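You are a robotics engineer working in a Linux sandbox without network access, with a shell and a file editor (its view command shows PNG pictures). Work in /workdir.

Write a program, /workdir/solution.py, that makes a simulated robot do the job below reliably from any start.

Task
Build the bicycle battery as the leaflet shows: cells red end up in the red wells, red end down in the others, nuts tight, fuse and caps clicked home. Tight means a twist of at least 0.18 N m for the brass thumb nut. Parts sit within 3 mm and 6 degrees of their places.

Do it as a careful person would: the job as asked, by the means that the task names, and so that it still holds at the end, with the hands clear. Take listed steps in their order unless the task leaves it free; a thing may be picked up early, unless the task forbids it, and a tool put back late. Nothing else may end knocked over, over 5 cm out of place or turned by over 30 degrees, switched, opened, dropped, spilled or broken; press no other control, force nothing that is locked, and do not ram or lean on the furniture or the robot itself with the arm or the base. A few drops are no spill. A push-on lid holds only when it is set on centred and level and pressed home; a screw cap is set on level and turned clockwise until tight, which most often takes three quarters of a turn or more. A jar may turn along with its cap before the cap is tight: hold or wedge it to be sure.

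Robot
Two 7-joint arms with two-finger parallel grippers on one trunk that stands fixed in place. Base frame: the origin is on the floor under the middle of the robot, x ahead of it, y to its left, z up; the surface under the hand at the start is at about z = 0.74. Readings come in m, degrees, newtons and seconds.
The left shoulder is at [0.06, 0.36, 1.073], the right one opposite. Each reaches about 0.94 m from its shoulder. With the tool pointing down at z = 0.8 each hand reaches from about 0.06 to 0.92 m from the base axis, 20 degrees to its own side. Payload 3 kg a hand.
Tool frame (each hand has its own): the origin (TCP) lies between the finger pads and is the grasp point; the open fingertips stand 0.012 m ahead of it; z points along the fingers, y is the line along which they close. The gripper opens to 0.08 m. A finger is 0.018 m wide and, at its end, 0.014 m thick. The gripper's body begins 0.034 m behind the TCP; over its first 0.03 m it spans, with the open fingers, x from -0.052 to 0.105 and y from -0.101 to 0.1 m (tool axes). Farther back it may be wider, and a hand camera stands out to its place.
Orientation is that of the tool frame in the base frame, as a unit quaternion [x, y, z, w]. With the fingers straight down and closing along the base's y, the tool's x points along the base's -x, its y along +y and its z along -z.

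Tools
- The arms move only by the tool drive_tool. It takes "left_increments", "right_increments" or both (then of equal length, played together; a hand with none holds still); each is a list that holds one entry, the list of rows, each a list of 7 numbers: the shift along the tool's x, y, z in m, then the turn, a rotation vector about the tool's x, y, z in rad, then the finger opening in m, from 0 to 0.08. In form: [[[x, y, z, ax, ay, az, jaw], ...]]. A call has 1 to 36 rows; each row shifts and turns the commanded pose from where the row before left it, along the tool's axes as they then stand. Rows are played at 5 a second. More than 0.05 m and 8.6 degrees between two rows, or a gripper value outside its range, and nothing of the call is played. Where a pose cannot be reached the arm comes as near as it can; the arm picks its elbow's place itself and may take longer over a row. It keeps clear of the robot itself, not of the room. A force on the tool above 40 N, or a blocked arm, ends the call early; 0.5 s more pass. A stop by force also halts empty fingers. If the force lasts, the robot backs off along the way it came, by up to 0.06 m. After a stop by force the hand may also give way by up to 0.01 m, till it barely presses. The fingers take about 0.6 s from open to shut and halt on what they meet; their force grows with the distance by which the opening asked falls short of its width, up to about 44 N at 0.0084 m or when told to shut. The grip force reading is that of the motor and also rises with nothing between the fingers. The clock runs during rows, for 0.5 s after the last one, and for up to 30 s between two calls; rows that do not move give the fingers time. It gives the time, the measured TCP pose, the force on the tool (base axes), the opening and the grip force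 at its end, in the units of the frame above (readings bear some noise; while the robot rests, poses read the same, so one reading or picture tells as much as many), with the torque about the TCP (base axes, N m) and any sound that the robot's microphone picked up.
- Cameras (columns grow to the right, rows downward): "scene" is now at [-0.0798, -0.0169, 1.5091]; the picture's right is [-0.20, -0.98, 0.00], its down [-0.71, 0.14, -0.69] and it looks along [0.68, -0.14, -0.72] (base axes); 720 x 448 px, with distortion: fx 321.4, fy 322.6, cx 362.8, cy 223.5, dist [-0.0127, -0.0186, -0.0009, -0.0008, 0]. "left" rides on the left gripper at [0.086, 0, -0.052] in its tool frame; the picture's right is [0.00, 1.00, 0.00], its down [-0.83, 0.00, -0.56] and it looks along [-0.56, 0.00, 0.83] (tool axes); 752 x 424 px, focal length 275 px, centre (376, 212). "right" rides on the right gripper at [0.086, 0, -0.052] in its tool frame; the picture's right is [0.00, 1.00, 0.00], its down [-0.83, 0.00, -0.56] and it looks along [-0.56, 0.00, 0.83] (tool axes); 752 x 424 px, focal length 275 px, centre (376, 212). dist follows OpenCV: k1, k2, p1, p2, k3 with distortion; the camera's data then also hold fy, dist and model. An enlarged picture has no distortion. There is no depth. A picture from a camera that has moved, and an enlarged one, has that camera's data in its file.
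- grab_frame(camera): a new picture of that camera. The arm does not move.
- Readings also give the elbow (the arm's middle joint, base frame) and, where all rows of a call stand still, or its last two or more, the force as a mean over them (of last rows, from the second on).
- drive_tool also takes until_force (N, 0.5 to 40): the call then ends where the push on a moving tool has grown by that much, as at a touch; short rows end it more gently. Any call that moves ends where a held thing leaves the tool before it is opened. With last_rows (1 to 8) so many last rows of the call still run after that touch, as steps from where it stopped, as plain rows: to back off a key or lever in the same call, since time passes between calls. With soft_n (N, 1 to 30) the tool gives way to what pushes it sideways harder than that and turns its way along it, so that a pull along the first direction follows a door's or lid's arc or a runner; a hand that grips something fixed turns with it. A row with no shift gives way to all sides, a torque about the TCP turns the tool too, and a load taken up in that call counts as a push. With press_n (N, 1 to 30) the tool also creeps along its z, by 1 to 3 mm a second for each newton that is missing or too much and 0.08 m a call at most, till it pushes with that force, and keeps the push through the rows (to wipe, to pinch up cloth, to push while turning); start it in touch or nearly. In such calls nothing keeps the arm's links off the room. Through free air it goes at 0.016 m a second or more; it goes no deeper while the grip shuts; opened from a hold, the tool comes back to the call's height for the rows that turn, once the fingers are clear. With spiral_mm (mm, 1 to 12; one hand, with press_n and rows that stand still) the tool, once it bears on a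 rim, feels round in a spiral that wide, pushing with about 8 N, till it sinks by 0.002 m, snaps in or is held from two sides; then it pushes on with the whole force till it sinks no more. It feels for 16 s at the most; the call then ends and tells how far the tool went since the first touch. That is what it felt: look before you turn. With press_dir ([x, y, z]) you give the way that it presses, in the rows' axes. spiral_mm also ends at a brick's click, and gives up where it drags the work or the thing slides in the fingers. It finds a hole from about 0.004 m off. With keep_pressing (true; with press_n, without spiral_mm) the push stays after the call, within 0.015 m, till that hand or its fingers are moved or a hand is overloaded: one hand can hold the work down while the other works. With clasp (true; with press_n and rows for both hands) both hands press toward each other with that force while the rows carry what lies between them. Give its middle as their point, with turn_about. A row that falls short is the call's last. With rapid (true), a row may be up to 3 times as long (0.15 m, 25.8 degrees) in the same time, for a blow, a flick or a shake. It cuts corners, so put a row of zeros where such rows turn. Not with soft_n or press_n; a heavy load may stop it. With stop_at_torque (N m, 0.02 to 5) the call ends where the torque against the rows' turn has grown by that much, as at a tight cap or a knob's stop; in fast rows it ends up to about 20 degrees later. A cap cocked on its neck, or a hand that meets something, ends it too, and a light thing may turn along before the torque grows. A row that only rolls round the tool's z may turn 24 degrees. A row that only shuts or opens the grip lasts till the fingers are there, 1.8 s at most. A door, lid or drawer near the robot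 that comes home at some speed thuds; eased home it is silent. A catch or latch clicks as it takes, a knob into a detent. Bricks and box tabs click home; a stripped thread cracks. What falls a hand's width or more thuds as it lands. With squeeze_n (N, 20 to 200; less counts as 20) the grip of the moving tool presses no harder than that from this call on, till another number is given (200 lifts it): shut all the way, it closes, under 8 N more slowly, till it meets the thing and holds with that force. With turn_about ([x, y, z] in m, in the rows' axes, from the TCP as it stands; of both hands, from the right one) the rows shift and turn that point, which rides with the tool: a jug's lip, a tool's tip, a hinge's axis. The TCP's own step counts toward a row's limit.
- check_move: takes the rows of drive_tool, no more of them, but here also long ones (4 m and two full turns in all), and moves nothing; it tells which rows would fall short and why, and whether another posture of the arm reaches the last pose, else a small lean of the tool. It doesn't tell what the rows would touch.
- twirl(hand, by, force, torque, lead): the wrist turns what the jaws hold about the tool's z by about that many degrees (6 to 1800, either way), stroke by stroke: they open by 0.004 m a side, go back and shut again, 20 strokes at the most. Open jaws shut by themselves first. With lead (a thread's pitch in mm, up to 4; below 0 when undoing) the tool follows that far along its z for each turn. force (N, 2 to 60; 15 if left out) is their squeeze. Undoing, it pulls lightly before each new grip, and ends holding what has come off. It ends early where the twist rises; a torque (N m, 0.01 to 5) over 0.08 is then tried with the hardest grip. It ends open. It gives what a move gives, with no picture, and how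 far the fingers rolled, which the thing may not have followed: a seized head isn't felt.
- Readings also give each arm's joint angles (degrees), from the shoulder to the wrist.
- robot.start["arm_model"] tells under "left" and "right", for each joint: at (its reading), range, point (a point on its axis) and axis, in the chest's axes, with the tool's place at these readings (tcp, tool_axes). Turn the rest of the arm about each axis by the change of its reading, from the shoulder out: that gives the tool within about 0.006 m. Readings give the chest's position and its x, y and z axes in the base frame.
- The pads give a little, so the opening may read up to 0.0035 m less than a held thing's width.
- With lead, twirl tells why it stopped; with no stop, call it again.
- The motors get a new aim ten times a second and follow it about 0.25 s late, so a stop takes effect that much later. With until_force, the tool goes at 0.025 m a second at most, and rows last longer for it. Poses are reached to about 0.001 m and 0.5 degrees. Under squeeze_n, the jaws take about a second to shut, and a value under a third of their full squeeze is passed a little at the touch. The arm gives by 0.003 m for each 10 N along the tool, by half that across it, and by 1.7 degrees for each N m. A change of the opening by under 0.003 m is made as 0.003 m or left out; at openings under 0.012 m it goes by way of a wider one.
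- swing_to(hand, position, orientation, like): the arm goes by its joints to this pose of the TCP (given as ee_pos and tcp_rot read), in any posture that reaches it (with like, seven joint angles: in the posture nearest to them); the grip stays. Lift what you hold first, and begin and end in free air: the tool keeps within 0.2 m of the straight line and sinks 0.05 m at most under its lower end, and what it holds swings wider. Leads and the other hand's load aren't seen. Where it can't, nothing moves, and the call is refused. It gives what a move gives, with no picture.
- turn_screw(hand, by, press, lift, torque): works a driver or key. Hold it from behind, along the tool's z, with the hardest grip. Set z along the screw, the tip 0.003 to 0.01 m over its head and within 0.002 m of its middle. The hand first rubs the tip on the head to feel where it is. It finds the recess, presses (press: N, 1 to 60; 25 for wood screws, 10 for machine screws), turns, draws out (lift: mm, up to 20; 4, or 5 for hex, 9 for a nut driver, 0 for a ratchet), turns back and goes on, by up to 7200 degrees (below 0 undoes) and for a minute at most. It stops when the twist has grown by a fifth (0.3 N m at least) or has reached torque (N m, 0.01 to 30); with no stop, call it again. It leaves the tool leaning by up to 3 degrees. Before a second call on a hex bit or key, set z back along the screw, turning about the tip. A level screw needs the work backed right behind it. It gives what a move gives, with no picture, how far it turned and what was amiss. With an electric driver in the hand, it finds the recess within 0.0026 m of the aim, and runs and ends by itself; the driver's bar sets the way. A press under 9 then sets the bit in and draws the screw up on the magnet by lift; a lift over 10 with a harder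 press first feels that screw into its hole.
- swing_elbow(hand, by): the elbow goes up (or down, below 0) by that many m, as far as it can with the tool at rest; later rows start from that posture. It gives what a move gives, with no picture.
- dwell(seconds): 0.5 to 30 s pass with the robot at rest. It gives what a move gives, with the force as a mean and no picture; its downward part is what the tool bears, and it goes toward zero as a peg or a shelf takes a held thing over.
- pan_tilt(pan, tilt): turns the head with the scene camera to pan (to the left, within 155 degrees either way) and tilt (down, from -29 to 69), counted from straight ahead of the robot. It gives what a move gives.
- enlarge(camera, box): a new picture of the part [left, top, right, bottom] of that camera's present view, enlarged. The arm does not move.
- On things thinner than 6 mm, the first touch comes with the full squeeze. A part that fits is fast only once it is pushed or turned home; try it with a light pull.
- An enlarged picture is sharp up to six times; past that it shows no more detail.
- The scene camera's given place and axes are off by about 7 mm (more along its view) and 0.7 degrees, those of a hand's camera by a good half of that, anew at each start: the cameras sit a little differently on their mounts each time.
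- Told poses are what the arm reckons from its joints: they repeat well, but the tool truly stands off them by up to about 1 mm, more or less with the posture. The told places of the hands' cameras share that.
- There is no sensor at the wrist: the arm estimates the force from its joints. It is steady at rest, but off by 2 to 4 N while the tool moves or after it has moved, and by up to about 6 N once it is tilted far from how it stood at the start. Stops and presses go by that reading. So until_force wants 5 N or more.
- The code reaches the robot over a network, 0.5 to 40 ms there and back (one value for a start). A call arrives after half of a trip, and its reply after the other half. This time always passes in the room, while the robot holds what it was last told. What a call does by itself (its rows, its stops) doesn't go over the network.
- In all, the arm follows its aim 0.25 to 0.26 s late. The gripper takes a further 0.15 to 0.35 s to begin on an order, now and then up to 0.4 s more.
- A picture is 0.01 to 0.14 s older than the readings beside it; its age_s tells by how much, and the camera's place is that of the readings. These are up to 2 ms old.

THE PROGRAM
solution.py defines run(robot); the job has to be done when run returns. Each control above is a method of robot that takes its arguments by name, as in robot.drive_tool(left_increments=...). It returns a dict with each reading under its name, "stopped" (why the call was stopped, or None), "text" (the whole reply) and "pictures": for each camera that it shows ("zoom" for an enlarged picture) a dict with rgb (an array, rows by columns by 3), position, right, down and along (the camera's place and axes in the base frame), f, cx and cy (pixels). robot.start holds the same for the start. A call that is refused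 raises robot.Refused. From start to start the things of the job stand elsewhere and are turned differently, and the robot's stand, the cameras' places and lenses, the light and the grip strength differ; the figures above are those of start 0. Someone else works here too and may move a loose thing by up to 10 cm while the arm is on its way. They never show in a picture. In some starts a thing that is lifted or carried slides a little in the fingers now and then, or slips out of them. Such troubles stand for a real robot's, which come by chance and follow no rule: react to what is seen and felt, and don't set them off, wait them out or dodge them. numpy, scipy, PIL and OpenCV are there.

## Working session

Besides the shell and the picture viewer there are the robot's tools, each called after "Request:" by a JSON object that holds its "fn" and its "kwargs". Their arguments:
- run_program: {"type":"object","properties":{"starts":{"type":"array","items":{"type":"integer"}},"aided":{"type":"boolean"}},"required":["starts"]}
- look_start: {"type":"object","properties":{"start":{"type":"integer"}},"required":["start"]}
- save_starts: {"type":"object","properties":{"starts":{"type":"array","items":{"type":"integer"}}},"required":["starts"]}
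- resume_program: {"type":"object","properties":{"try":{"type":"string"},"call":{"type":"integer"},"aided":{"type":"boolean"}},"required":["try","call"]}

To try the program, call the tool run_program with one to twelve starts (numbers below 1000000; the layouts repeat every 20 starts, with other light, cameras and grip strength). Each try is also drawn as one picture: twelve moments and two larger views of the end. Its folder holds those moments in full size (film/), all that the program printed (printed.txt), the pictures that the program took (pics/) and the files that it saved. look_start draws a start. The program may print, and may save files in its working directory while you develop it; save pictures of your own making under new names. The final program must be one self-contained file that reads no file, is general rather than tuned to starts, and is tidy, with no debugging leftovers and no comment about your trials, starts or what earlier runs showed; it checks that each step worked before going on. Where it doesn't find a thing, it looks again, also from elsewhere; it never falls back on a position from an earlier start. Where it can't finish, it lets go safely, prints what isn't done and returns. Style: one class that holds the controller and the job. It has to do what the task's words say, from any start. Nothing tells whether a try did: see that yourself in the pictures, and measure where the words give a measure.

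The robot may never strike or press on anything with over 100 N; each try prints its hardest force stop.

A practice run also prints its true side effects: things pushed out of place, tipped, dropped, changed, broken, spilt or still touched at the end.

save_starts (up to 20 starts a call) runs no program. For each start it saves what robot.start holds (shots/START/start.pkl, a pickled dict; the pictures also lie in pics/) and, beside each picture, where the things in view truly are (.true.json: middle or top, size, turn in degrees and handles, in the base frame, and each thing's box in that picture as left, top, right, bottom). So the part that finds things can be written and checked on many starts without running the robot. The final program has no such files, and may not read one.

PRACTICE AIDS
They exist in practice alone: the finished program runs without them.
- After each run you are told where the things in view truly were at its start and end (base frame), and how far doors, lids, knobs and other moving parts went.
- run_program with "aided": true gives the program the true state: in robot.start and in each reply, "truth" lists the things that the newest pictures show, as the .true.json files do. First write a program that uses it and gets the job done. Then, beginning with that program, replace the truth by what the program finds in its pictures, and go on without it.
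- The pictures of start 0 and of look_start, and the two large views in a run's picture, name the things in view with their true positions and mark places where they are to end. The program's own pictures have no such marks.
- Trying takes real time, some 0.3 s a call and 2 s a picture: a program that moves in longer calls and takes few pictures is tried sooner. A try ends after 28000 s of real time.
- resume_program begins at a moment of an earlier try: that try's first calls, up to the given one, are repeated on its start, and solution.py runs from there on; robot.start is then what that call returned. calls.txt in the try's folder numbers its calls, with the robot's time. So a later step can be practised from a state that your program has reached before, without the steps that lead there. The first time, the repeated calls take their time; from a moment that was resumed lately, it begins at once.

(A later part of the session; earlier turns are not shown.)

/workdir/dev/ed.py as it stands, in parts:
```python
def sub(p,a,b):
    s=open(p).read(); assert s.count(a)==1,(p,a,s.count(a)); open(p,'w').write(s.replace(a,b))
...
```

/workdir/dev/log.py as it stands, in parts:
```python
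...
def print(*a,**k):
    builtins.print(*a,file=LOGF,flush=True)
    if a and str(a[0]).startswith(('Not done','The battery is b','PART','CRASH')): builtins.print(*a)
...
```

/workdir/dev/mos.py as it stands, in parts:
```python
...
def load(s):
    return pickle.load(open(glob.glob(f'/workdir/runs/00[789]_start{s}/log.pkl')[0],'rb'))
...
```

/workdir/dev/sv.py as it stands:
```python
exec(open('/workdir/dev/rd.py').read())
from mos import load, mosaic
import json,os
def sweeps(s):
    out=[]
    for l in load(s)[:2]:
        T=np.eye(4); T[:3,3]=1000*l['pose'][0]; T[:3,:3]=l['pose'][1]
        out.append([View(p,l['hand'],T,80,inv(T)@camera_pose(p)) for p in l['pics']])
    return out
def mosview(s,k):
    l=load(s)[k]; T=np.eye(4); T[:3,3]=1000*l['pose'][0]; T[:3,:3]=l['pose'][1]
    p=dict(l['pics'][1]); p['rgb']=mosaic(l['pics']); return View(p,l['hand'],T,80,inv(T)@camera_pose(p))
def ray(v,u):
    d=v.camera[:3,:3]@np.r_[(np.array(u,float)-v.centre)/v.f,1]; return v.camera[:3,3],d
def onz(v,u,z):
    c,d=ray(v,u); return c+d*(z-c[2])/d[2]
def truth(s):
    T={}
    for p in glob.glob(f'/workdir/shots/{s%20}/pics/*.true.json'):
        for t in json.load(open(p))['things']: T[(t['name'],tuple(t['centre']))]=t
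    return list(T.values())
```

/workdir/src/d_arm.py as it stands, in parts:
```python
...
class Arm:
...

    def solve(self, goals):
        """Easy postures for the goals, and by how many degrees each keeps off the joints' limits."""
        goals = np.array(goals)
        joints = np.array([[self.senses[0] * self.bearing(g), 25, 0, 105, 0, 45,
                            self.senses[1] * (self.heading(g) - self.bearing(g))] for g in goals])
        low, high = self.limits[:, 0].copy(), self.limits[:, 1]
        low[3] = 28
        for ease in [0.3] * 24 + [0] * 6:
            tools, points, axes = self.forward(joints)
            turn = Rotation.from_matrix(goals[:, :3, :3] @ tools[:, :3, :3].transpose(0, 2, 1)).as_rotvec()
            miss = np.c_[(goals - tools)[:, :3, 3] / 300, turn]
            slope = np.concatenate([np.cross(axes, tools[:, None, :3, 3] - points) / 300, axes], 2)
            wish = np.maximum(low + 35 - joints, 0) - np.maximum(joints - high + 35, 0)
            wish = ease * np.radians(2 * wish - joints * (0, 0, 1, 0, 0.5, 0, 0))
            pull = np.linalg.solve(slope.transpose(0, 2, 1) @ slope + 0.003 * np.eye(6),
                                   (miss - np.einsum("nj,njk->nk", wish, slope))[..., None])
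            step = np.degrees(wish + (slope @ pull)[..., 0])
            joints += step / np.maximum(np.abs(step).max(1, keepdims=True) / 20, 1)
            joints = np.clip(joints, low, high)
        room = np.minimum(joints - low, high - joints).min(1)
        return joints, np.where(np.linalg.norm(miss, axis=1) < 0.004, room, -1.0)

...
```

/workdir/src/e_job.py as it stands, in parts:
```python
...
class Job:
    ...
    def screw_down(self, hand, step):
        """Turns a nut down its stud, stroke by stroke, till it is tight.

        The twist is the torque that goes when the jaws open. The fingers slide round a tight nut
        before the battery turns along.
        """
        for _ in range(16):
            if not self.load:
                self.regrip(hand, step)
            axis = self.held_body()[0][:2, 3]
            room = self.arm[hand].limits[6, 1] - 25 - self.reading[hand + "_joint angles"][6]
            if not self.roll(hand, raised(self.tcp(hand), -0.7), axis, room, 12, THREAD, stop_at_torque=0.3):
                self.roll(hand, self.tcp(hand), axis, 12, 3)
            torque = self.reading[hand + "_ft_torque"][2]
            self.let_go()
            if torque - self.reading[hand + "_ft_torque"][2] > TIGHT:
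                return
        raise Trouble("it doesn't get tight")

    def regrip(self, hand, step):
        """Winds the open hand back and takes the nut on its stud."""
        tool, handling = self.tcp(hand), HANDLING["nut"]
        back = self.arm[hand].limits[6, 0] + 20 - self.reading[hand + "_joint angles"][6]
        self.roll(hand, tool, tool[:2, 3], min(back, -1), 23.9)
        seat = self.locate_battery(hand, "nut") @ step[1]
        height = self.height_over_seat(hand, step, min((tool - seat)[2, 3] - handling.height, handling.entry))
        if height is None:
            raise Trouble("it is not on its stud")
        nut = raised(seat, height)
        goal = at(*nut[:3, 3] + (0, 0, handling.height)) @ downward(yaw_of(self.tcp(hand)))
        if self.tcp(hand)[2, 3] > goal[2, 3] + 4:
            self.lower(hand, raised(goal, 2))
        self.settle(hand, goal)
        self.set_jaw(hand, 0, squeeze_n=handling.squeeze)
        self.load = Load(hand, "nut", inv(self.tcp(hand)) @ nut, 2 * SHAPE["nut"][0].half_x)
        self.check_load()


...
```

```bash
cd /workdir; sed -n 1378,1422p runs/026_start108/log.txt | cut -c1-420; ls runs/026_start108; grep -n "^ *6[5-8][0-9]\b" runs/026_start108/calls.txt | cut -c1-260
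```

```text
[1112s c648] GRASP nut left at [556.6  222.03 746.84] tilt 0 slant 0 grip [ 0.   0.  13.5] q [ 15.  31.   0. 132.  -0.  18.   1.]
      play c649 grasp left ok=True {'squeeze_n': 40} z=754.0 err=[-0.1  0.   0. ] rot=[-0.  0. -0.] F=[-0.8, 0.0, 0.0] T=[-0.05, -0.15, 0.23] jaw=24.0/44N None
      fit#1163 grasp v275 s=0.79 n=182 d=[ 0.14 -0.08 -0.06] r=[0.25 0.05 0.  ]
[1116s c651] INSERT nut [-74.   0.] cost 2.5 lift 0.0 slant 1 held [-0.2  -0.1  -0.24]
      fit#1164 measure_load v276 s=0.86 n=167 d=[ 0.01  0.01 -0.02] r=[ 0.06  0.03 -0.  ]
      fit#1165 locate_battery v277 s=0.77 n=253 d=[ 1.25 -0.19  0.07] r=[-0.03  0.    0.03]
      fit#1166 locate_battery v277 s=0.68 n=72 d=[-0.16  0.38  0.07] r=[-0.01  0.    0.06]
      play c655 lower left ok=True {'until_force': 10} z=879.6 err=[0.57 0.57 0.32] rot=[-0.23  0.02  0.28] F=[-0.6, -0.8, -2.0] T=[-0.12, -0.09, 0.19] jaw=24.0/44N None
      fit#1167 locate_battery v278 s=0.66 n=216 d=[ 0.04  0.32 -0.02] r=[ 0.01 -0.   -0.01]
      fit#1168 locate_battery v278 s=0.00 n=5 d=[ 0.78  0.13 -0.01] r=[ 0.01 -0.   -0.02]
      play c659 push_in left ok=False {'until_force': 6} z=875.7 err=[-0.33  0.4   9.92] rot=[-0.23  0.02  0.19] F=[-1.8, -0.4, -1.6] T=[-0.01, -0.2, 0.11] jaw=24.0/44N stopped in row 3 (left hand): the force on the tool changed by as much as was asked; the c
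      play c660 screw_down left ok=True {'stop_at_torque': 0.3} z=875.7 err=[ 0.43 -0.04  0.75] rot=[ 0.03  0.11 -0.14] F=[-3.9, 3.2, 0.1] T=[-0.12, -0.01, 0.11] jaw=24.0/44N None
      >> twist 0.00 [0.06 0.06 0.  ] yaw -86.2
      >> ['left hand out of reach, approached as far as the arm can: row 5 (row 5: joint 7 at its end (1 is at the shoulder); short by 0.0 m and 13.0 degrees)']
      play c662 regrip left ok=False {} z=875.3 err=[ 0.6 -1.4 -0.3] rot=[ -2.83  -0.06 175.73] F=[-0.8, -1.4, -1.0] T=[-0.02, -0.17, 0.18] jaw=36.0/0N None
      fit#1169 locate_battery v279 s=0.72 n=259 d=[-0.57 -1.09 -0.06] r=[-0.01 -0.02 -0.33]
      fit#1170 locate_battery v279 s=0.41 n=71 d=[ 0.04 -0.07  0.02] r=[0.   0.   0.01]
      fit#1171 height_over_seat v280 s=0.35 n=129 d=[ 0.54 -0.34 -1.3 ] r=[-0.38  0.41  0.  ]
      fit#1172 height_over_seat v280 s=0.82 n=164 d=[ 0.28 -0.03  0.66] r=[-0.02  0.09 -0.  ]
      play c669 regrip left ok=True {'squeeze_n': 40} z=874.1 err=[ 0.4  0.7 -0.5] rot=[-0.26 -0.01 -0.  ] F=[1.0, 0.3, 0.0] T=[0.06, -0.03, 0.25] jaw=24.0/44N None
      >> ['left hand out of reach, approached as far as the arm can: row 2 (row 2: joint 7 at its end (1 is at the shoulder); short by 0.0 m and 8.0 degrees)']
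      play c670 screw_down left ok=False {'stop_at_torque': 0.3} z=874.1 err=[-0.2  -0.01  0.61] rot=[-0.04 -0.09 24.9 ] F=[1.0, 0.3, -0.1] T=[0.06, -0.03, 0.25] jaw=24.0/44N None
      >> twist -0.03 [-0.12  0.06 -0.03] yaw -86.6
      >> ['left hand out of reach, approached as far as the arm can: row 2 (row 2: joint 7 at its end (1 is at the shoulder); short by 0.0 m and 11.0 degrees)']
      play c673 regrip left ok=False {} z=874.0 err=[-0.6 -0.6 -0.1] rot=[  0.45   0.34 -75.44] F=[-0.7, -1.9, -2.1] T=[0.02, -0.16, 0.18] jaw=36.0/0N None
      fit#1173 locate_battery v281 s=0.74 n=259 d=[-0.01  0.29 -0.35] r=[-0.   -0.02  0.18]
      fit#1174 locate_battery v281 s=0.54 n=50 d=[-0.29 -0.26 -0.02] r=[ 0.    0.   -0.14]
      fit#1175 height_over_seat v282 s=0.31 n=156 d=[ 0.11 -0.24 -0.96] r=[-0.06  0.13 -0.  ]
      fit#1176 height_over_seat v282 s=0.77 n=164 d=[0.28 0.21 1.64] r=[-0.04  0.14  0.  ]
      play c680 regrip left ok=True {'squeeze_n': 40} z=875.6 err=[ 0.2  0.1 -0.1] rot=[-0.05 -0.1   0.  ] F=[0.8, 0.0, -1.4] T=[0.0, 0.09, 0.24] jaw=23.8/44N None
      >> ['left hand out of reach, approached as far as the arm can: row 2 (row 2: joint 7 at its end (1 is at the shoulder); short by 0.0 m and 8.0 degrees)']
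      play c681 screw_down left ok=False {'stop_at_torque': 0.3} z=875.5 err=[-0.21 -0.27  0.51] rot=[ 0.18  0.2  24.19] F=[2.9, -0.6, 0.4] T=[-0.02, -0.05, 0.26] jaw=23.8/44N None
      >> twist 0.02 [-0.02  0.07  0.02] yaw -86.4
      >> ['left hand out of reach, approached as far as the arm can: row 2 (row 2: joint 7 at its end (1 is at the shoulder); short by 0.0 m and 11.0 degrees)']
      play c684 regrip left ok=False {} z=874.9 err=[-0.1 -0.1  0. ] rot=[ -0.21  -0.25 -75.44] F=[0.8, -0.5, 0.7] T=[-0.03, -0.04, 0.14] jaw=35.7/0N None
      fit#1177 locate_battery v283 s=0.76 n=258 d=[-0.27 -0.1  -0.09] r=[-0.01 -0.02 -0.07]
      fit#1178 locate_battery v283 s=0.52 n=56 d=[ 0.03 -0.03  0.01] r=[0.   0.   0.12]
      fit#1179 height_over_seat v284 s=0.36 n=129 d=[ 0.51 -0.09 -1.87] r=[-0.2   0.17  0.  ]
      fit#1180 height_over_seat v284 s=0.80 n=164 d=[0.2  0.22 1.06] r=[-0.03 -0.    0.  ]
      play c691 regrip left ok=True {'squeeze_n': 40} z=876.1 err=[0.4 0.2 0. ] rot=[-0. -0.  0.] F=[1.7, -0.9, 0.6] T=[0.19, -0.11, 0.14] jaw=22.5/44N None
      >> ['left hand out of reach, approached as far as the arm can: row 2 (row 2: joint 7 at its end (1 is at the shoulder); short by 0.0 m and 8.0 degrees)']
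      play c692 screw_down left ok=False {'stop_at_torque': 0.3} z=876.1 err=[-0.31 -0.45  0.61] rot=[ 0.12  0.04 23.99] F=[2.9, -1.1, 1.5] T=[0.12, 0.01, 0.16] jaw=22.5/44N None
      >> twist 0.00 [-0.07  0.07  0.  ] yaw -86.5
      >> ['left hand out of reach, approached as far as the arm can: row 2 (row 2: joint 7 at its end (1 is at the shoulder); short by 0.0 m and 11.0 degrees)']
      play c695 regrip left ok=False {} z=875.2 err=[ 0.  -0.1  0. ] rot=[  0.07   0.12 -75.75] F=[-1.6, 0.8, -0.8] T=[-0.04, -0.25, 0.12] jaw=36.5/0N None
calls.txt
film
film.png
log.pkl
log.txt
pics
printed.txt
solution.py
650:650 1113.3 s enlarge
651:651 1115.9 s drive_tool
652:652 1118.8 s drive_tool
653:653 1118.8 s enlarge
654:654 1118.8 s enlarge
655:655 1120.8 s drive_tool
656:656 1120.8 s enlarge
657:657 1122.1 s drive_tool
658:658 1123.2 s drive_tool
659:659 1124.4 s drive_tool
660:660 1125.7 s drive_tool
661:661 1127.5 s drive_tool
662:662 1130.0 s drive_tool
663:663 1130.1 s enlarge
664:664 1130.3 s enlarge
665:665 1131.5 s drive_tool
666:666 1132.6 s drive_tool
667:667 1133.8 s drive_tool
668:668 1134.9 s drive_tool
669:669 1136.2 s drive_tool
670:670 1137.2 s drive_tool
671:671 1138.9 s drive_tool
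672:672 1141.1 s drive_tool
673:673 1142.0 s drive_tool
674:674 1142.0 s enlarge
675:675 1142.3 s enlarge
676:676 1143.5 s drive_tool
677:677 1144.6 s drive_tool
678:678 1145.8 s drive_tool
679:679 1146.9 s drive_tool
680:680 1148.2 s drive_tool
681:681 1149.2 s drive_tool
682:682 1150.9 s drive_tool
683:683 1152.2 s drive_tool
684:684 1153.2 s drive_tool
685:685 1153.2 s enlarge
686:686 1153.4 s enlarge
687:687 1154.7 s drive_tool
688:688 1155.8 s drive_tool
689:689 1156.9 s drive_tool
```

```bash
cd /workdir; python3 -c "
import pickle,glob
s=pickle.load(open(sorted(glob.glob('shots/*/start.pkl'))[0],'rb'))
for h in ('left','right'): print(s['arm_model'][h]['range'])
"; for r in 103 107 104 105 109 110; do echo == $r; grep -n "GRASP nut\|out of reach" runs/026_start$r/log.txt | cut -c1-230 | head -12; done; grep -n "out of reach" runs/026_start108/log.txt | cut -c1-200 | awk 'NR%12==0' | head -30; grep -n swing runs/026_start108/log.txt | tail -12
```

```text
[[-164.0, 164.0], [-99.0, 99.0], [-164.0, 164.0], [6.0, 174.0], [-164.0, 164.0], [-33.0, 179.0], [-209.0, 119.0]]
[[-164.0, 164.0], [-99.0, 99.0], [-164.0, 164.0], [6.0, 174.0], [-164.0, 164.0], [-33.0, 179.0], [-209.0, 119.0]]
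== 103
345:      >> ['left hand out of reach, approached as far as the arm can: row 26 (row 26: the arm would meet the other arm; short by 0.012 m and 3.0 degrees)']
350:      >> ['left hand out of reach, approached as far as the arm can: row 26 (row 26: the arm would meet the other arm; short by 0.016 m and 4.0 degrees)']
356:      >> ['left hand out of reach, approached as far as the arm can: row 26 (row 26: the arm would meet the other arm; short by 0.012 m and 3.0 degrees)']
363:      >> ['left hand out of reach, approached as far as the arm can: row 26 (row 26: the arm would meet the other arm; short by 0.014 m and 3.0 degrees)']
368:      >> ['left hand out of reach, approached as far as the arm can: row 26 (row 26: the arm would meet the other arm; short by 0.017 m and 4.0 degrees)']
374:      >> ['left hand out of reach, approached as far as the arm can: row 26 (row 26: the arm would meet the other arm; short by 0.015 m and 3.0 degrees)']
446:[831s c520] GRASP nut right at [394.15 255.69 748.67] tilt 0 slant 0 grip [ 0.   0.  13.5] q [62. 52. -1. 88.  1. 40.  1.]
549:[1019s c634] GRASP nut left at [429.22 189.23 746.58] tilt 0 slant 0 grip [ 0.   0.  13.5] q [  7.  23.  11. 150. -32.   8.  19.]
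562:      >> ['left hand out of reach, approached as far as the arm can: row 4 (row 4: joint 7 at its end (1 is at the shoulder); short by 0.0 m and 8.0 degrees)']
569:      >> ['left hand out of reach, approached as far as the arm can: row 2 (row 2: joint 7 at its end (1 is at the shoulder); short by 0.0 m and 8.0 degrees)']
572:      >> ['left hand out of reach, approached as far as the arm can: row 2 (row 2: joint 7 at its end (1 is at the shoulder); short by 0.0 m and 11.0 degrees)']
579:      >> ['left hand out of reach, approached as far as the arm can: row 2 (row 2: joint 7 at its end (1 is at the shoulder); short by 0.0 m and 8.0 degrees)']
== 107
470:[774s c471] GRASP nut left at [393.14 159.47 747.21] tilt 0 slant 0 grip [ 0.   0.  13.5] q [ 44.  22.  -6. 154.  29.   5. -21.]
483:      >> ['left hand out of reach, approached as far as the arm can: row 5 (row 5: joint 2, 7 at its end (1 is at the shoulder); short by 0.002 m and 12.0 degrees)']
490:      >> ['left hand out of reach, approached as far as the arm can: row 2 (row 2: joint 7 at its end (1 is at the shoulder); short by 0.001 m and 8.0 degrees)']
493:      >> ['left hand out of reach, approached as far as the arm can: row 2 (row 2: joint 7 at its end (1 is at the shoulder); short by 0.0 m and 11.0 degrees)']
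500:      >> ['left hand out of reach, approached as far as the arm can: row 2 (row 2: joint 7 at its end (1 is at the shoulder); short by 0.001 m and 8.0 degrees)']
503:      >> ['left hand out of reach, approached as far as the arm can: row 2 (row 2: joint 7 at its end (1 is at the shoulder); short by 0.0 m and 11.0 degrees)']
510:      >> ['left hand out of reach, approached as far as the arm can: row 2 (row 2: joint 7 at its end (1 is at the shoulder); short by 0.001 m and 8.0 degrees)']
513:      >> ['left hand out of reach, approached as far as the arm can: row 2 (row 2: joint 7 at its end (1 is at the shoulder); short by 0.001 m and 11.0 degrees)']
520:      >> ['left hand out of reach, approached as far as the arm can: row 2 (row 2: joint 7 at its end (1 is at the shoulder); short by 0.0 m and 8.0 degrees)']
523:      >> ['left hand out of reach, approached as far as the arm can: row 2 (row 2: joint 7 at its end (1 is at the shoulder); short by 0.0 m and 11.0 degrees)']
530:      >> ['left hand out of reach, approached as far as the arm can: row 2 (row 2: joint 7 at its end (1 is at the shoulder); short by 0.0 m and 8.0 degrees)']
533:      >> ['left hand out of reach, approached as far as the arm can: row 2 (row 2: joint 7 at its end (1 is at the shoulder); short by 0.0 m and 11.0 degrees)']
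== 104
427:[677s c416] GRASP nut right at [470.33  89.63 746.99] tilt 0 slant 0 grip [ 0.   0.  13.5] q [ 56.  40.  -8. 112.  11.  29.  -5.]
496:[821s c500] GRASP nut right at [478.17 180.97 747.48] tilt 0 slant 0 grip [ 0.   0.  13.5] q [56. 50. -5. 92.  6. 38.  3.]
== 105
383:[652s c414] GRASP nut right at [528.45 167.7  746.7 ] tilt 0 slant 0 grip [ 0.   0.  13.5] q [49. 53. -1. 85.  2. 42.  2.]
534:[813s c512] GRASP nut right at [516.81 -47.32 747.05] tilt 0 slant 0 grip [ 0.   0.  13.5] q [ 40.  34.  -5. 124.   7.  22.  60.]
== 109
369:[674s c418] GRASP nut right at [367.83 203.22 746.65] tilt 0 slant 0 grip [ 0.   0.  13.5] q [ 46.  46.  16. 103. -20.  34.  14.]
438:[820s c506] GRASP nut right at [505.16 159.09 746.58] tilt 0 slant 0 grip [ 0.   0.  13.5] q [ 38.  51.  13.  92. -16.  39.  14.]
== 110
598:[809s c488] GRASP nut right at [356.52  36.3  746.84] tilt 0 slant 0 grip [ 0.   0.  13.5] q [ 60.  29.  -6. 136.  10.  16. -14.]
785:[960s c577] GRASP nut right at [439.22 243.43 747.38] tilt 0 slant 0 grip [ 0.   0.  13.5] q [ 72.  56. -17.  83.  22.  44.  31.]
1448:      >> ['left hand out of reach, approached as far as the arm can: row 2 (row 2: joint 7 at its end (1 is at the shoulder); short by 0.0 m and 8.0 degrees)']
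1508:      >> ['left hand out of reach, approached as far as the arm can: row 2 (row 2: joint 7 at its end (1 is at the shoulder); short by 0.001 m and 8.0 degrees)']
1579:      >> ['left hand out of reach, approached as far as the arm can: row 2 (row 2: joint 7 at its end (1 is at the shoulder); short by 0.0 m and 8.0 degrees)']
1639:      >> ['left hand out of reach, approached as far as the arm can: row 2 (row 2: joint 7 at its end (1 is at the shoulder); short by 0.0 m and 8.0 degrees)']
1699:      >> ['left hand out of reach, approached as far as the arm can: row 2 (row 2: joint 7 at its end (1 is at the shoulder); short by 0.0 m and 8.0 degrees)']
1768:      >> ['left hand out of reach, approached as far as the arm can: row 2 (row 2: joint 7 at its end (1 is at the shoulder); short by 0.0 m and 8.0 degrees)']
1828:      >> ['left hand out of reach, approached as far as the arm can: row 2 (row 2: joint 7 at its end (1 is at the shoulder); short by 0.0 m and 8.0 degrees)']
1897:      >> ['left hand out of reach, approached as far as the arm can: row 2 (row 2: joint 7 at its end (1 is at the shoulder); short by 0.0 m and 8.0 degrees)']
1957:      >> ['left hand out of reach, approached as far as the arm can: row 2 (row 2: joint 7 at its end (1 is at the shoulder); short by 0.0 m and 8.0 degrees)']
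2017:      >> ['left hand out of reach, approached as far as the arm can: row 2 (row 2: joint 7 at its end (1 is at the shoulder); short by 0.0 m and 8.0 degrees)']
2086:      >> ['left hand out of reach, approached as far as the arm can: row 2 (row 2: joint 7 at its end (1 is at the shoulder); short by 0.0 m and 8.0 degrees)']
2146:      >> ['left hand out of reach, approached as far as the arm can: row 2 (row 2: joint 7 at its end (1 is at the shoulder); short by 0.0 m and 8.0 degrees)']
2206:      >> ['left hand out of reach, approached as far as the arm can: row 2 (row 2: joint 7 at its end (1 is at the shoulder); short by 0.0 m and 8.0 degrees)']
2275:      >> ['left hand out of reach, approached as far as the arm can: row 2 (row 2: joint 7 at its end (1 is at the shoulder); short by 0.0 m and 8.0 degrees)']
2335:      >> ['left hand out of reach, approached as far as the arm can: row 2 (row 2: joint 7 at its end (1 is at the shoulder); short by 0.0 m and 8.0 degrees)']
2404:      >> ['left hand out of reach, approached as far as the arm can: row 2 (row 2: joint 7 at its end (1 is at the shoulder); short by 0.0 m and 8.0 degrees)']
2464:      >> ['left hand out of reach, approached as far as the arm can: row 2 (row 2: joint 7 at its end (1 is at the shoulder); short by 0.0 m and 8.0 degrees)']
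2524:      >> ['left hand out of reach, approached as far as the arm can: row 2 (row 2: joint 7 at its end (1 is at the shoulder); short by 0.0 m and 8.0 degrees)']
2593:      >> ['left hand out of reach, approached as far as the arm can: row 2 (row 2: joint 7 at its end (1 is at the shoulder); short by 0.001 m and 8.0 degrees)']
2653:      >> ['left hand out of reach, approached as far as the arm can: row 2 (row 2: joint 7 at its end (1 is at the shoulder); short by 0.0 m and 8.0 degrees)']
2713:      >> ['left hand out of reach, approached as far as the arm can: row 2 (row 2: joint 7 at its end (1 is at the shoulder); short by 0.0 m and 8.0 degrees)']
1252:[876s c509]    swing left [8.4, 10.2, 41.3, 131.2, -61.0, 63.7, -46.5] -> [49.5, 7.7, -1.0, 131.7, -55.6, 58.7, -49.4]
1263:[900s c525]    swing left [75.1, 44.1, -52.6, 106.7, 11.1, 8.9, 37.5] -> [48.9, 31.4, -26.2, 103.1, -49.1, 15.6, 80.5]
1542:[1293s c814]    swing left [68.0, 79.7, -89.6, 77.9, 79.8, 91.7, 107.6] -> [-3.5, 41.8, 32.7, 82.2, -24.0, 62.8, -208.9]
1543:[1305s c825]    swing left [-1.0, 33.6, 36.1, 36.9, -5.7, 138.8, 30.8] -> [12.9, 31.3, 5.6, 36.0, 8.3, 139.4, 23.3]
1546:[1321s c836]    swing right [-11.9, 26.3, 37.3, 49.2, -5.2, 134.9, 22.9] -> [9.3, 23.1, 2.1, 49.3, 6.1, 135.0, 14.4]
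1713:[1505s c1001]    swing left [69.0, 78.9, -89.0, 79.4, 79.0, 90.8, 107.7] -> [-2.8, 40.4, 31.1, 83.9, -22.4, 61.6, -208.8]
1882:[1704s c1179]    swing left [69.3, 79.0, -89.3, 79.8, 79.1, 91.5, 108.0] -> [-2.5, 40.0, 30.6, 84.1, -21.5, 62.3, -209.0]
2051:[1904s c1360]    swing left [69.8, 80.1, -90.4, 80.5, 80.5, 92.0, 107.5] -> [-2.4, 39.5, 30.4, 84.9, -21.4, 61.2, -209.1]
2220:[2115s c1550]    swing left [70.8, 79.7, -90.2, 81.9, 79.8, 91.6, 107.6] -> [-1.4, 38.5, 28.9, 85.8, -20.2, 61.2, -208.9]
2389:[2328s c1740]    swing left [71.0, 78.8, -89.3, 82.3, 79.0, 90.3, 107.7] -> [-0.5, 37.9, 27.6, 86.6, -19.5, 60.0, -209.1]
2558:[2549s c1934]    swing left [71.6, 77.4, -88.1, 83.1, 77.3, 89.6, 107.9] -> [-1.0, 37.4, 28.0, 87.6, -19.2, 59.7, -209.1]
2727:[2760s c2126]    swing left [72.7, 79.8, -90.6, 84.4, 79.9, 91.3, 107.5] -> [-0.6, 36.2, 27.3, 89.1, -18.7, 58.9, -208.5]
```

```bash
cd /workdir; cat dev/ed.py; cat > /tmp/e1.py <<'E'
exec(open('/workdir/dev/ed.py').read())
sub(A,'''    def solve(self, goals):''','''    def rolls(self, joints):
        """By how many degrees the wrist can still roll anticlockwise (below 0) and clockwise."""
        return np.sort(self.senses[1] * (joints[6] - self.limits[6]))

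    def solve(self, goals):''')
sub(J,'''            room = self.arm[hand].limits[6, 1] - 25 - self.reading[hand + "_joint angles"][6]
''','''            room = max(self.arm[hand].rolls(self.reading[hand + "_joint angles"])[1] - 25, 1)
''')
sub(J,'''        back = self.arm[hand].limits[6, 0] + 20 - self.reading[hand + "_joint angles"][6]
''','''        back = self.arm[hand].rolls(self.reading[hand + "_joint angles"])[0] + 20
''')
E
python3 /tmp/e1.py; grep -n "DONE board" runs/026_start106/log.txt; awk '/DONE board/{f=1} f' runs/026_start106/log.txt | cut -c1-260 | head -70
```

```text
def sub(p,a,b):
    s=open(p).read(); assert s.count(a)==1,(p,a,s.count(a)); open(p,'w').write(s.replace(a,b))
def meth(name,new,p='/workdir/src/e_job.py'):
    """replace a whole method"""
    import re
    s=open(p).read(); m=re.search(r'^    def '+name+r'\(.*?(?=^    def |^    # ---|^    @|^\S|\Z)',s,re.S|re.M); assert m,name
    tail=m.group(0)[len(m.group(0).rstrip('\n')):]
    open(p,'w').write(s[:m.start()]+(new.strip('\n')+tail if new else '')+s[m.end():])
G='/workdir/src/a_geometry.py'; V='/workdir/src/b_view.py'; S='/workdir/src/c_survey.py'; P='/workdir/src/c_parts.py'; J='/workdir/src/e_job.py'; A='/workdir/src/d_arm.py'
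332:[565s c360] DONE board 14 base [662.01 -37.58] -14.2
[565s c360] DONE board 14 base [662.01 -37.58] -14.2
[574s c377] identify 9s missing {} base (array([662.17, -37.28]), -13.9)
      lea61(935,88) cov64(843,-257) nut96(561,177) fus96(464,0) cap95(446,-268) cap90(586,70) nut89(454,81)
      fit#206 inspect v155 s=0.92 n=83 d=[-0.73  1.23 -0.73] r=[-0.06 -0.09  2.83]
      fit#207 inspect v156 s=0.96 n=78 d=[ 0.03 -0.7  -0.65] r=[0.62 1.24 0.92]
      fit#208 inspect v157 s=0.85 n=68 d=[0.4  0.22 0.07] r=[ 0.01  0.58 -0.48]
      play c384 lower right ok=True {'until_force': 10} z=797.2 err=[-1.34 -0.95 -0.18] rot=[-0.43 -0.09  0.07] F=[-0.6, 0.0, 3.2] T=[0.16, 0.04, -0.08] jaw=17.0/0N None
      fit#209 inspect v158 s=0.79 n=191 d=[-0.35 -0.17  0.06] r=[0.04 0.12 0.06]
      play c386 lower right ok=True {'until_force': 7} z=772.3 err=[ 0.53 -0.83 -0.07] rot=[-0.19  0.03  0.35] F=[-1.0, 1.9, 2.8] T=[-0.09, -0.02, -0.04] jaw=17.0/0N None
[598s c386] GRASP fuse right at [463.3    1.06 759.88] tilt 1 slant 24 grip [ 0.    0.   23.25] q [ 35.  34.  11. 120. -47.  43. -37.]
      play c387 grasp right ok=True {'squeeze_n': 40} z=772.4 err=[0.  0.  0.1] rot=[ 0.26  0.05 -0.47] F=[-1.1, 1.9, 2.2] T=[-0.12, -0.06, -0.06] jaw=4.3/35N None
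      fit#210 grasp v159 s=0.22 n=9 d=[-0.16  0.25  0.01] r=[-0.   -0.    0.15]
      fit#211 grasp v159 s=0.27 n=11 d=[-0.38  0.54  0.02] r=[ 0.02  0.01 -0.94]
      fit#212 grasp v159 s=0.45 n=22 d=[0.27 0.48 0.  ] r=[-0.    0.01 -1.14]
[601s c389] INSERT fuse [0. 0.] cost 2.4 lift 0.0 slant 24 held [-3.35 -0.47  4.33]
      fit#213 measure_load v160 s=0.14 n=14 d=[0.   0.06 0.01] r=[-0.06 -0.02  0.  ]
      fit#214 measure_load v160 s=0.23 n=13 d=[0.97 0.2  0.26] r=[-0.22  0.45 -0.01]
      fit#215 measure_load v160 s=0.14 n=36 d=[-0.54 -0.22 -0.19] r=[-0.29  0.73  0.05]
      fit#216 measure_load v160 s=0.31 n=13 d=[0.54 0.17 0.35] r=[-0.22  0.37 -0.03]
      fit#217 measure_load v160 s=0.27 n=37 d=[ 1.73  0.19 -0.02] r=[-0.13  0.56  0.07]
      fit#218 measure_load v160 s=0.50 n=10 d=[-0.51  0.1   0.54] r=[-0.26  0.33 -0.07]
      fit#219 measure_load v160 s=0.19 n=47 d=[-3.37 -0.92 -1.29] r=[ 0.97 -1.69  0.09]
      fit#220 measure_load v160 s=0.14 n=49 d=[-2.46 -0.64 -1.1 ] r=[ 0.63 -1.12  0.05]
      fit#221 measure_load v160 s=0.22 n=18 d=[ 2.22  0.3  -0.01] r=[-0.08  0.25  0.02]
      fit#222 measure_load v160 s=0.25 n=59 d=[-1.79 -0.29  0.12] r=[ 0.26 -0.78  0.02]
      fit#223 measure_load v160 s=0.17 n=18 d=[-0.06  0.01  0.06] r=[-0.   -0.03 -0.01]
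      fit#224 locate_battery v161 s=0.97 n=411 d=[-0.19  0.03  0.31] r=[-0.07  0.01 -0.06]
      fit#225 locate_battery v161 s=0.98 n=177 d=[-0.03  0.12  0.03] r=[-0.   0.  -0.1]
[605s c392] SET DOWN fuse
fuse: there is no place for it
[616s c395]    swing left [8.7, -49.7, -30.2, 135.6, -22.4, 90.0, 18.2] -> [-36.8, -40.7, 0.2, 136.8, 0.4, 83.9, -6.4]
[619s c403] identify 3s missing {} base (array([660.94, -39.77]), -14.1)
      nut93(561,178) cap92(586,70) nut87(452,79) cap76(443,-271) cov64(843,-257) lea61(935,88)
[619s c403] SET DOWN fuse
fuse: there is no place for it
[626s c411] identify 3s missing {} base (array([661.45, -40.18]), -14.1)
      nut99(561,177) cap96(586,69) nut83(453,78) cap76(444,-271) cov64(843,-257) lea61(935,88)
[626s c411] SET DOWN fuse
fuse: there is no place for it
[633s c419] identify 3s missing {} base (array([662.34, -39.47]), -14.1)
      lea62(937,89) nut100(562,178) cap93(587,70) nut87(454,79) cap78(445,-270) cov64(843,-257)
[633s c419] SET DOWN fuse
fuse: there is no place for it
[641s c427] identify 3s missing {} base (array([661.82, -39.76]), -14.0)
      lea61(935,89) nut99(561,178) cap96(586,70) nut90(453,79) cap74(445,-271) cov64(843,-257)
[641s c427] SET DOWN fuse
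fuse: there is no place for it
[641s c427] SET DOWN fuse
      >> ['heard: thud']
      >> ['heard: thud']
Not done: 1 x fuse, 1 x cover, 2 x nut, 2 x cap
[653s c429] END real 765s cpu 117s
```

```bash
cd /workdir; cat dev/oj.py; cat dev/lg.py; cat src/b_view.py
```

```text
import sys; sys.argv=['x']; exec(open('/workdir/dev/lg.py').read())
import time
def job(run,call=None,nsweeps=2):
    R=Run(run); c,tag,blob=[s for s in R.states if call is None or s[0]==call][-1]; st=pickle.loads(zlib.decompress(blob))
    j=Job.__new__(Job); j.__dict__.update({k:v for k,v in st.items() if k not in('things','built','load')})
    j.things=[Thing(k,p,ASKEW if a else LEVEL) for k,p,a in st['things']]; j.built=[STEPS[i] for i in st['built']]; j.todo=[x for i,x in enumerate(STEPS) if i not in st['built']]
    j.load=st['load'] and Load(*st['load']); j.balked=[]; j.doubts=[]
    start=pickle.load(open('/workdir/shots/0/start.pkl','rb')); j.arm={h:Arm(start['arm_model'][h],pose(1000*np.array(start['chest position']))) for h in HANDS}
    N=5 if int(run[:3])<26 else 7
    ns=[n for n,v in enumerate(R.views) if v['call']<=c and v['tag'] in('run','skip','EXPERIMENT')][-N*nsweeps:]
    j.sweeps=[[R.view(n,j.mount[R.views[n]['hand']]) for n in ns[i:i+N]] for i in range(0,len(ns),N)]
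    return j
def show(j): print(' '.join(f"{t.kind[:3]}{t.quality*100:.0f}({t.middle[0]:.0f},{t.middle[1]:.0f},{t.middle[2]:.0f},t{tilt_of(t.pose):.0f})" for t in j.things))
def front(j,kind): j.todo=[x for x in j.todo if x[0]==kind]+[x for x in j.todo if x[0]!=kind]
def plan(j,thing):
    t=time.time(); front(j,thing.kind); onward=j.seat_costs(); holds=grips(thing.kind)
    picks=list(j.ways_at(thing.pose,holds,j.terrain(thing),'take').items()); relay=not any(k in onward for k,_ in picks)
    if relay: j.relays(onward)
    tot=[w.cost+onward.get(k,np.inf) for k,w in picks]
    if not picks: return 'NO PICK'
    k,w=picks[np.argmin(tot)]
    return f"{len(picks)} picks, best {min(tot):.0f} {k} slant {slant_of(w.tool):.0f} lift {w.lift:.1f} {'relay' if relay else ''} {time.time()-t:.0f}s"
def labelim(top,i):
    pal={'table':(0,90,0),'green':(0,255,0),'dark':(30,30,30),'red':(255,0,0),'orange':(255,140,0),'wood':(140,90,40),'brass':None,'yellow':(255,255,0),'blue':(0,120,255),'white':(255,255,255),'grey':(140,140,140)}
    L=top.labels[i]; im=np.full(L.shape+(3,),(90,0,90),np.uint8)
    for n in ['grey','table','dark','green','red','wood','orange','blue','white','yellow']:
        im[L>>list(COLOURS).index(n)&1>0]=pal[n]
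    return im
def crops(j,p,r=40,size=240):
    out=[]
    for views in j.sweeps:
        top=TopView(views)
        for i,v in list(enumerate(views))[1:]:
            u=v.project(np.array(p,float))
            if v.inside(u,10):
                h=r*v.f/norm(v.camera[:3,3]-p); M=np.array([[size/2/h,0,size/2-u[0]*size/2/h],[0,size/2/h,size/2-u[1]*size/2/h]])
                out+=[cv2.warpAffine(u8(v),M,(size,size),flags=cv2.INTER_CUBIC),cv2.warpAffine(labelim(top,i),M,(size,size),flags=cv2.INTER_NEAREST)]
    return out
def tmap(j,c,r=200,marks=()):
    T=j.terrain(); h=np.maximum(T.height,j.wood*WOOD_TOP)-TABLE
    im=cv2.applyColorMap(np.uint8(np.clip(np.sqrt(np.maximum(h,0))*20,0,255)),cv2.COLORMAP_TURBO)[...,::-1].copy(); im[(h<=0)&~j.free]=90
    for m in marks: i,k=map_index(np.array(m,float)); cv2.circle(im,(int(k),int(i)),2,(255,255,255),-1)
    i,k=map_index(np.array(c,float)); n=r//2; im=np.pad(im,((n,n),(n,n),(0,0)))[i:i+2*n,k:k+2*n][::-1,::-1]
    return cv2.resize(im,(380,380),interpolation=cv2.INTER_NEAREST)
exec(open('/workdir/dev/sv.py').read())
import zlib,base64
class Run:
    def __init__(s,run):
        s.dir=glob.glob(f'/workdir/runs/{run}*')[0]; L=pickle.load(open(s.dir+'/log.pkl','rb')); s.views,s.fits,s.states=L['views'],L['fits'],L['states']
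        for f in s.fits: f['shape']=[Prism(*p) for p in f['shape']]; f['bodies']=[(a,[Prism(*p) for p in b]) for a,b in f['bodies']]
    def view(s,n,mount=None):
        d=dict(s.views[n]); d['rgb']=cv2.imdecode(d['rgb'],1); v=mkview(d)
        if mount is not None: v.mount=mount
        if 'told' in d: v.mount=inv(v.tcp)@d['told']@v.mount
        return v
    def fv(s,k): return [s.view(n,s.fits[k]['mount']) for n in s.fits[k]['views']]
    def draw(s,k):
        f=s.fits[k]; v=s.fv(k)[-1]; im=u8(v); _,px,n=v.edges(f['pose'],f['shape'],f['bodies'])
        if len(px):
            off,ok=v.step_near(px,n,3)
            for u,g in zip(px,ok&(abs(off)<1.5)): cv2.circle(im,tuple(np.round(u*16).astype(int)),18,(0,255,255) if g else (255,0,255),-1,cv2.LINE_AA,4)
        return im
    def show(s,items,cols=2,scale=1):
        mont([u8(s.view(int(k[1:]))) if str(k)[0]=='v' else s.draw(int(k)) for k in items],'/workdir/v/a.png',cols=cols,scale=scale,labels=[k if str(k)[0]=='v' else f"#{k} {s.fits[int(k)]['tag']} {s.fits[int(k)]['support']:.2f}" for k in items])
    def state(s,call): return [b for c,t,b in s.states if c==call][-1]
if __name__=='__main__' and len(sys.argv)>2 and sys.argv[0].endswith('lg.py'):
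    R=Run(sys.argv[1])
    if sys.argv[2]=='state': open('/tmp/state.py','w').write('\nSTATE=%r\nCALL0=%s\n'%(base64.b64encode(R.state(int(sys.argv[3]))),sys.argv[3]))
    else: it=sys.argv[2:]; R.show(it,2 if len(it)<=6 else 3,1 if len(it)<=6 else .68)
# ------------------------------------------------------------------------------------- pictures


def camera_pose(picture):
    frame = pose(1000 * np.array(picture["position"], float))
    frame[:3, :3] = Rotation.from_matrix(np.array([picture["right"], picture["down"], picture["along"]]).T).as_matrix()
    return frame


class View:
    """A picture of a hand's camera, with the hand's state. mount is the camera's pose in the tool frame."""

    def __init__(self, picture, hand, tcp, jaw, mount):
        self.rgb = np.asarray(picture["rgb"], np.float32)
        self.f = picture["f"]
        self.centre = np.array([picture["cx"], picture["cy"]]) - 0.5
        self.hand, self.tcp, self.jaw, self.mount = hand, tcp, jaw, mount

    @property
    def camera(self):
        return self.tcp @ self.mount

    def project(self, points):
        local = carry(inv(self.camera), points)
        return self.f * local[..., :2] / np.maximum(local[..., 2:], 1.0) + self.centre

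    def inside(self, pixels, border=4):
        return ((pixels > border) & (pixels < np.array(self.rgb.shape[1::-1]) - 1 - border)).all(-1)

    def sees(self, points, bodies):
        """Which points lie in the picture, hidden neither by the fingers nor by the bodies."""
        free = self.inside(self.project(points))
        for frame, shape in [(self.tcp, fingers(self.jaw, 1.5)), *bodies]:
            free[free] = cut(frame, shape, points[free], self.camera[:3, 3], 0.25) == 0
        return free

    def colour(self, points):
        """The hue, saturation and brightness that the picture shows at these points."""
        rgb = np.median(sample(self.rgb, self.project(points)[None]), 1, keepdims=True)
        return cv2.cvtColor(rgb / 255, cv2.COLOR_RGB2HSV)[0, 0]

    def edges(self, frame, shape, bodies):
        """A shape's visible edge points (its own frame), their pixels and normals in the picture."""
        eye = carry(inv(frame), self.camera[:3, 3])
        points, along = outline(shape, eye, max(1.0, 9 * norm(eye) / self.f))
        free = self.sees(carry(frame, points), [(frame, shape), *bodies])
        points, along = points[free], along[free]
        pixels = self.project(carry(frame, points))
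        along = self.project(carry(frame, points + 0.1 * along)) - pixels
        along /= np.linalg.norm(along, axis=1, keepdims=True) + 1e-9
        return points, pixels, np.c_[along[:, 1], -along[:, 0]]

    def step_near(self, pixels, normals, reach):
        """For each pixel, how far along its normal the nearest strong change of colour lies."""
        steps = np.arange(-reach - 2, reach + 2.01, 0.5)
        along = np.c_[-normals[:, 1], normals[:, 0]]
        grid = (pixels[:, None, None] + steps[None, :, None, None] * normals[:, None, None]
                + np.arange(-2, 3)[None, None, :, None] * along[:, None, None])
        colours = sample(np.sqrt(self.rgb + 8), grid.reshape(len(pixels), -1, 2))
        colours = colours.reshape(len(pixels), len(steps), 5, 3).mean(2)
        change = np.linalg.norm(colours[:, 4:] - colours[:, :-4], axis=2)
        steps = steps[2:-2]
        peak = (change[:, 1:-1] >= change[:, :-2]) & (change[:, 1:-1] > change[:, 2:])
        merit = peak * np.sqrt(change[:, 1:-1]) * np.exp(-0.5 * (steps[1:-1] / reach) ** 2)
        best, rows = merit.argmax(1) + 1, np.arange(len(pixels))
        before, top, after = (change[rows, best + i] for i in (-1, 0, 1))
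        offset = steps[best] + 0.25 * (before - after) / np.minimum(before - 2 * top + after, -1e-6)
        found = peak[rows, best - 1] & (top > 0.55)
        return np.where(found, offset, 0), found


def sample(image, pixels):
    pixels = pixels.astype(np.float32)
    return cv2.remap(image, pixels[..., 0], pixels[..., 1], cv2.INTER_LINEAR, borderMode=cv2.BORDER_REPLICATE)


Fit = namedtuple("Fit", "pose support count")


def best_of(fits):
    return max(fits, key=lambda one: one.support)


def fit(views, shape, guess, spread, reach, bodies=(), axes=np.eye(4), mount_spread=None):
    """Lays a shape's edges on those in the views.

    spread: how far the pose may be from the guess (along the x, y, z of axes, and about them).
    reach: how far edges are looked for at first. With mount_spread, the camera's mount is fitted too.
    Gives the pose, the share of the visible edge points that were met, and their number.
    """
    frame, mount = guess, views[0].mount
    turn = axes[:3, :3].T @ guess[:3, :3]
    weight = block_diag(turn, turn, np.eye(6)) / np.r_[spread, mount_spread or [1e-6] * 6][:, None]
    weight = weight.T @ weight
    support, count = 0.0, 0
    for share in (1, 0.7, 0.45, 0.25, 0.1, 0, 0):
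        slopes, offsets, scales, count = [], [], [], 0
        for view in views:
            points, pixels, normals = view.edges(frame, shape, bodies)
            if len(points) == 0:
                continue
            to_camera = inv(view.camera) @ frame
            local = carry(to_camera, points)
            span = max(3.0, round(max(share * reach, 0.6) * view.f / np.median(local[:, 2])))
            offset, found = view.step_near(pixels, normals, span)
            seen = np.c_[normals, -(normals * local[:, :2]).sum(1) / local[:, 2]] * view.f / local[:, 2:]
            own = seen @ to_camera[:3, :3]
            slope = np.c_[own, np.radians(np.cross(points, own)), -seen, -np.radians(np.cross(local, seen))]
            slopes.append(slope[found])
            offsets.append(offset[found])
            scales.append(np.full(found.sum(), span / 4))
            count += len(points)
        if count < 8:
            return Fit(frame, 0.0, count)
        slope, offset, scale = np.vstack(slopes), np.concatenate(offsets), np.concatenate(scales)
        gone = np.r_[twist(inv(guess) @ frame), twist(inv(mount) @ views[0].mount)]
        step = np.zeros(12)
        for _ in range(5):
            trust = 0.25 / (scale ** 2 + (offset - slope @ step) ** 2)
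            step = np.linalg.solve(slope.T @ (trust[:, None] * slope) + weight,
                                   slope.T @ (trust * offset) - weight @ gone)
        support = float((np.abs(offset - slope @ step) < 2 * scale).sum() / count)
        frame = frame @ pose(step[:3], step[3:6])
        if mount_spread:
            for view in views:
                view.mount = view.mount @ pose(step[6:9], step[9:])
    return Fit(frame, support, count)
```

```bash
cd /workdir; python3 dev/lg.py 026_start106 v155 208 209 v159 212 v160
```

```text
(no output)
```

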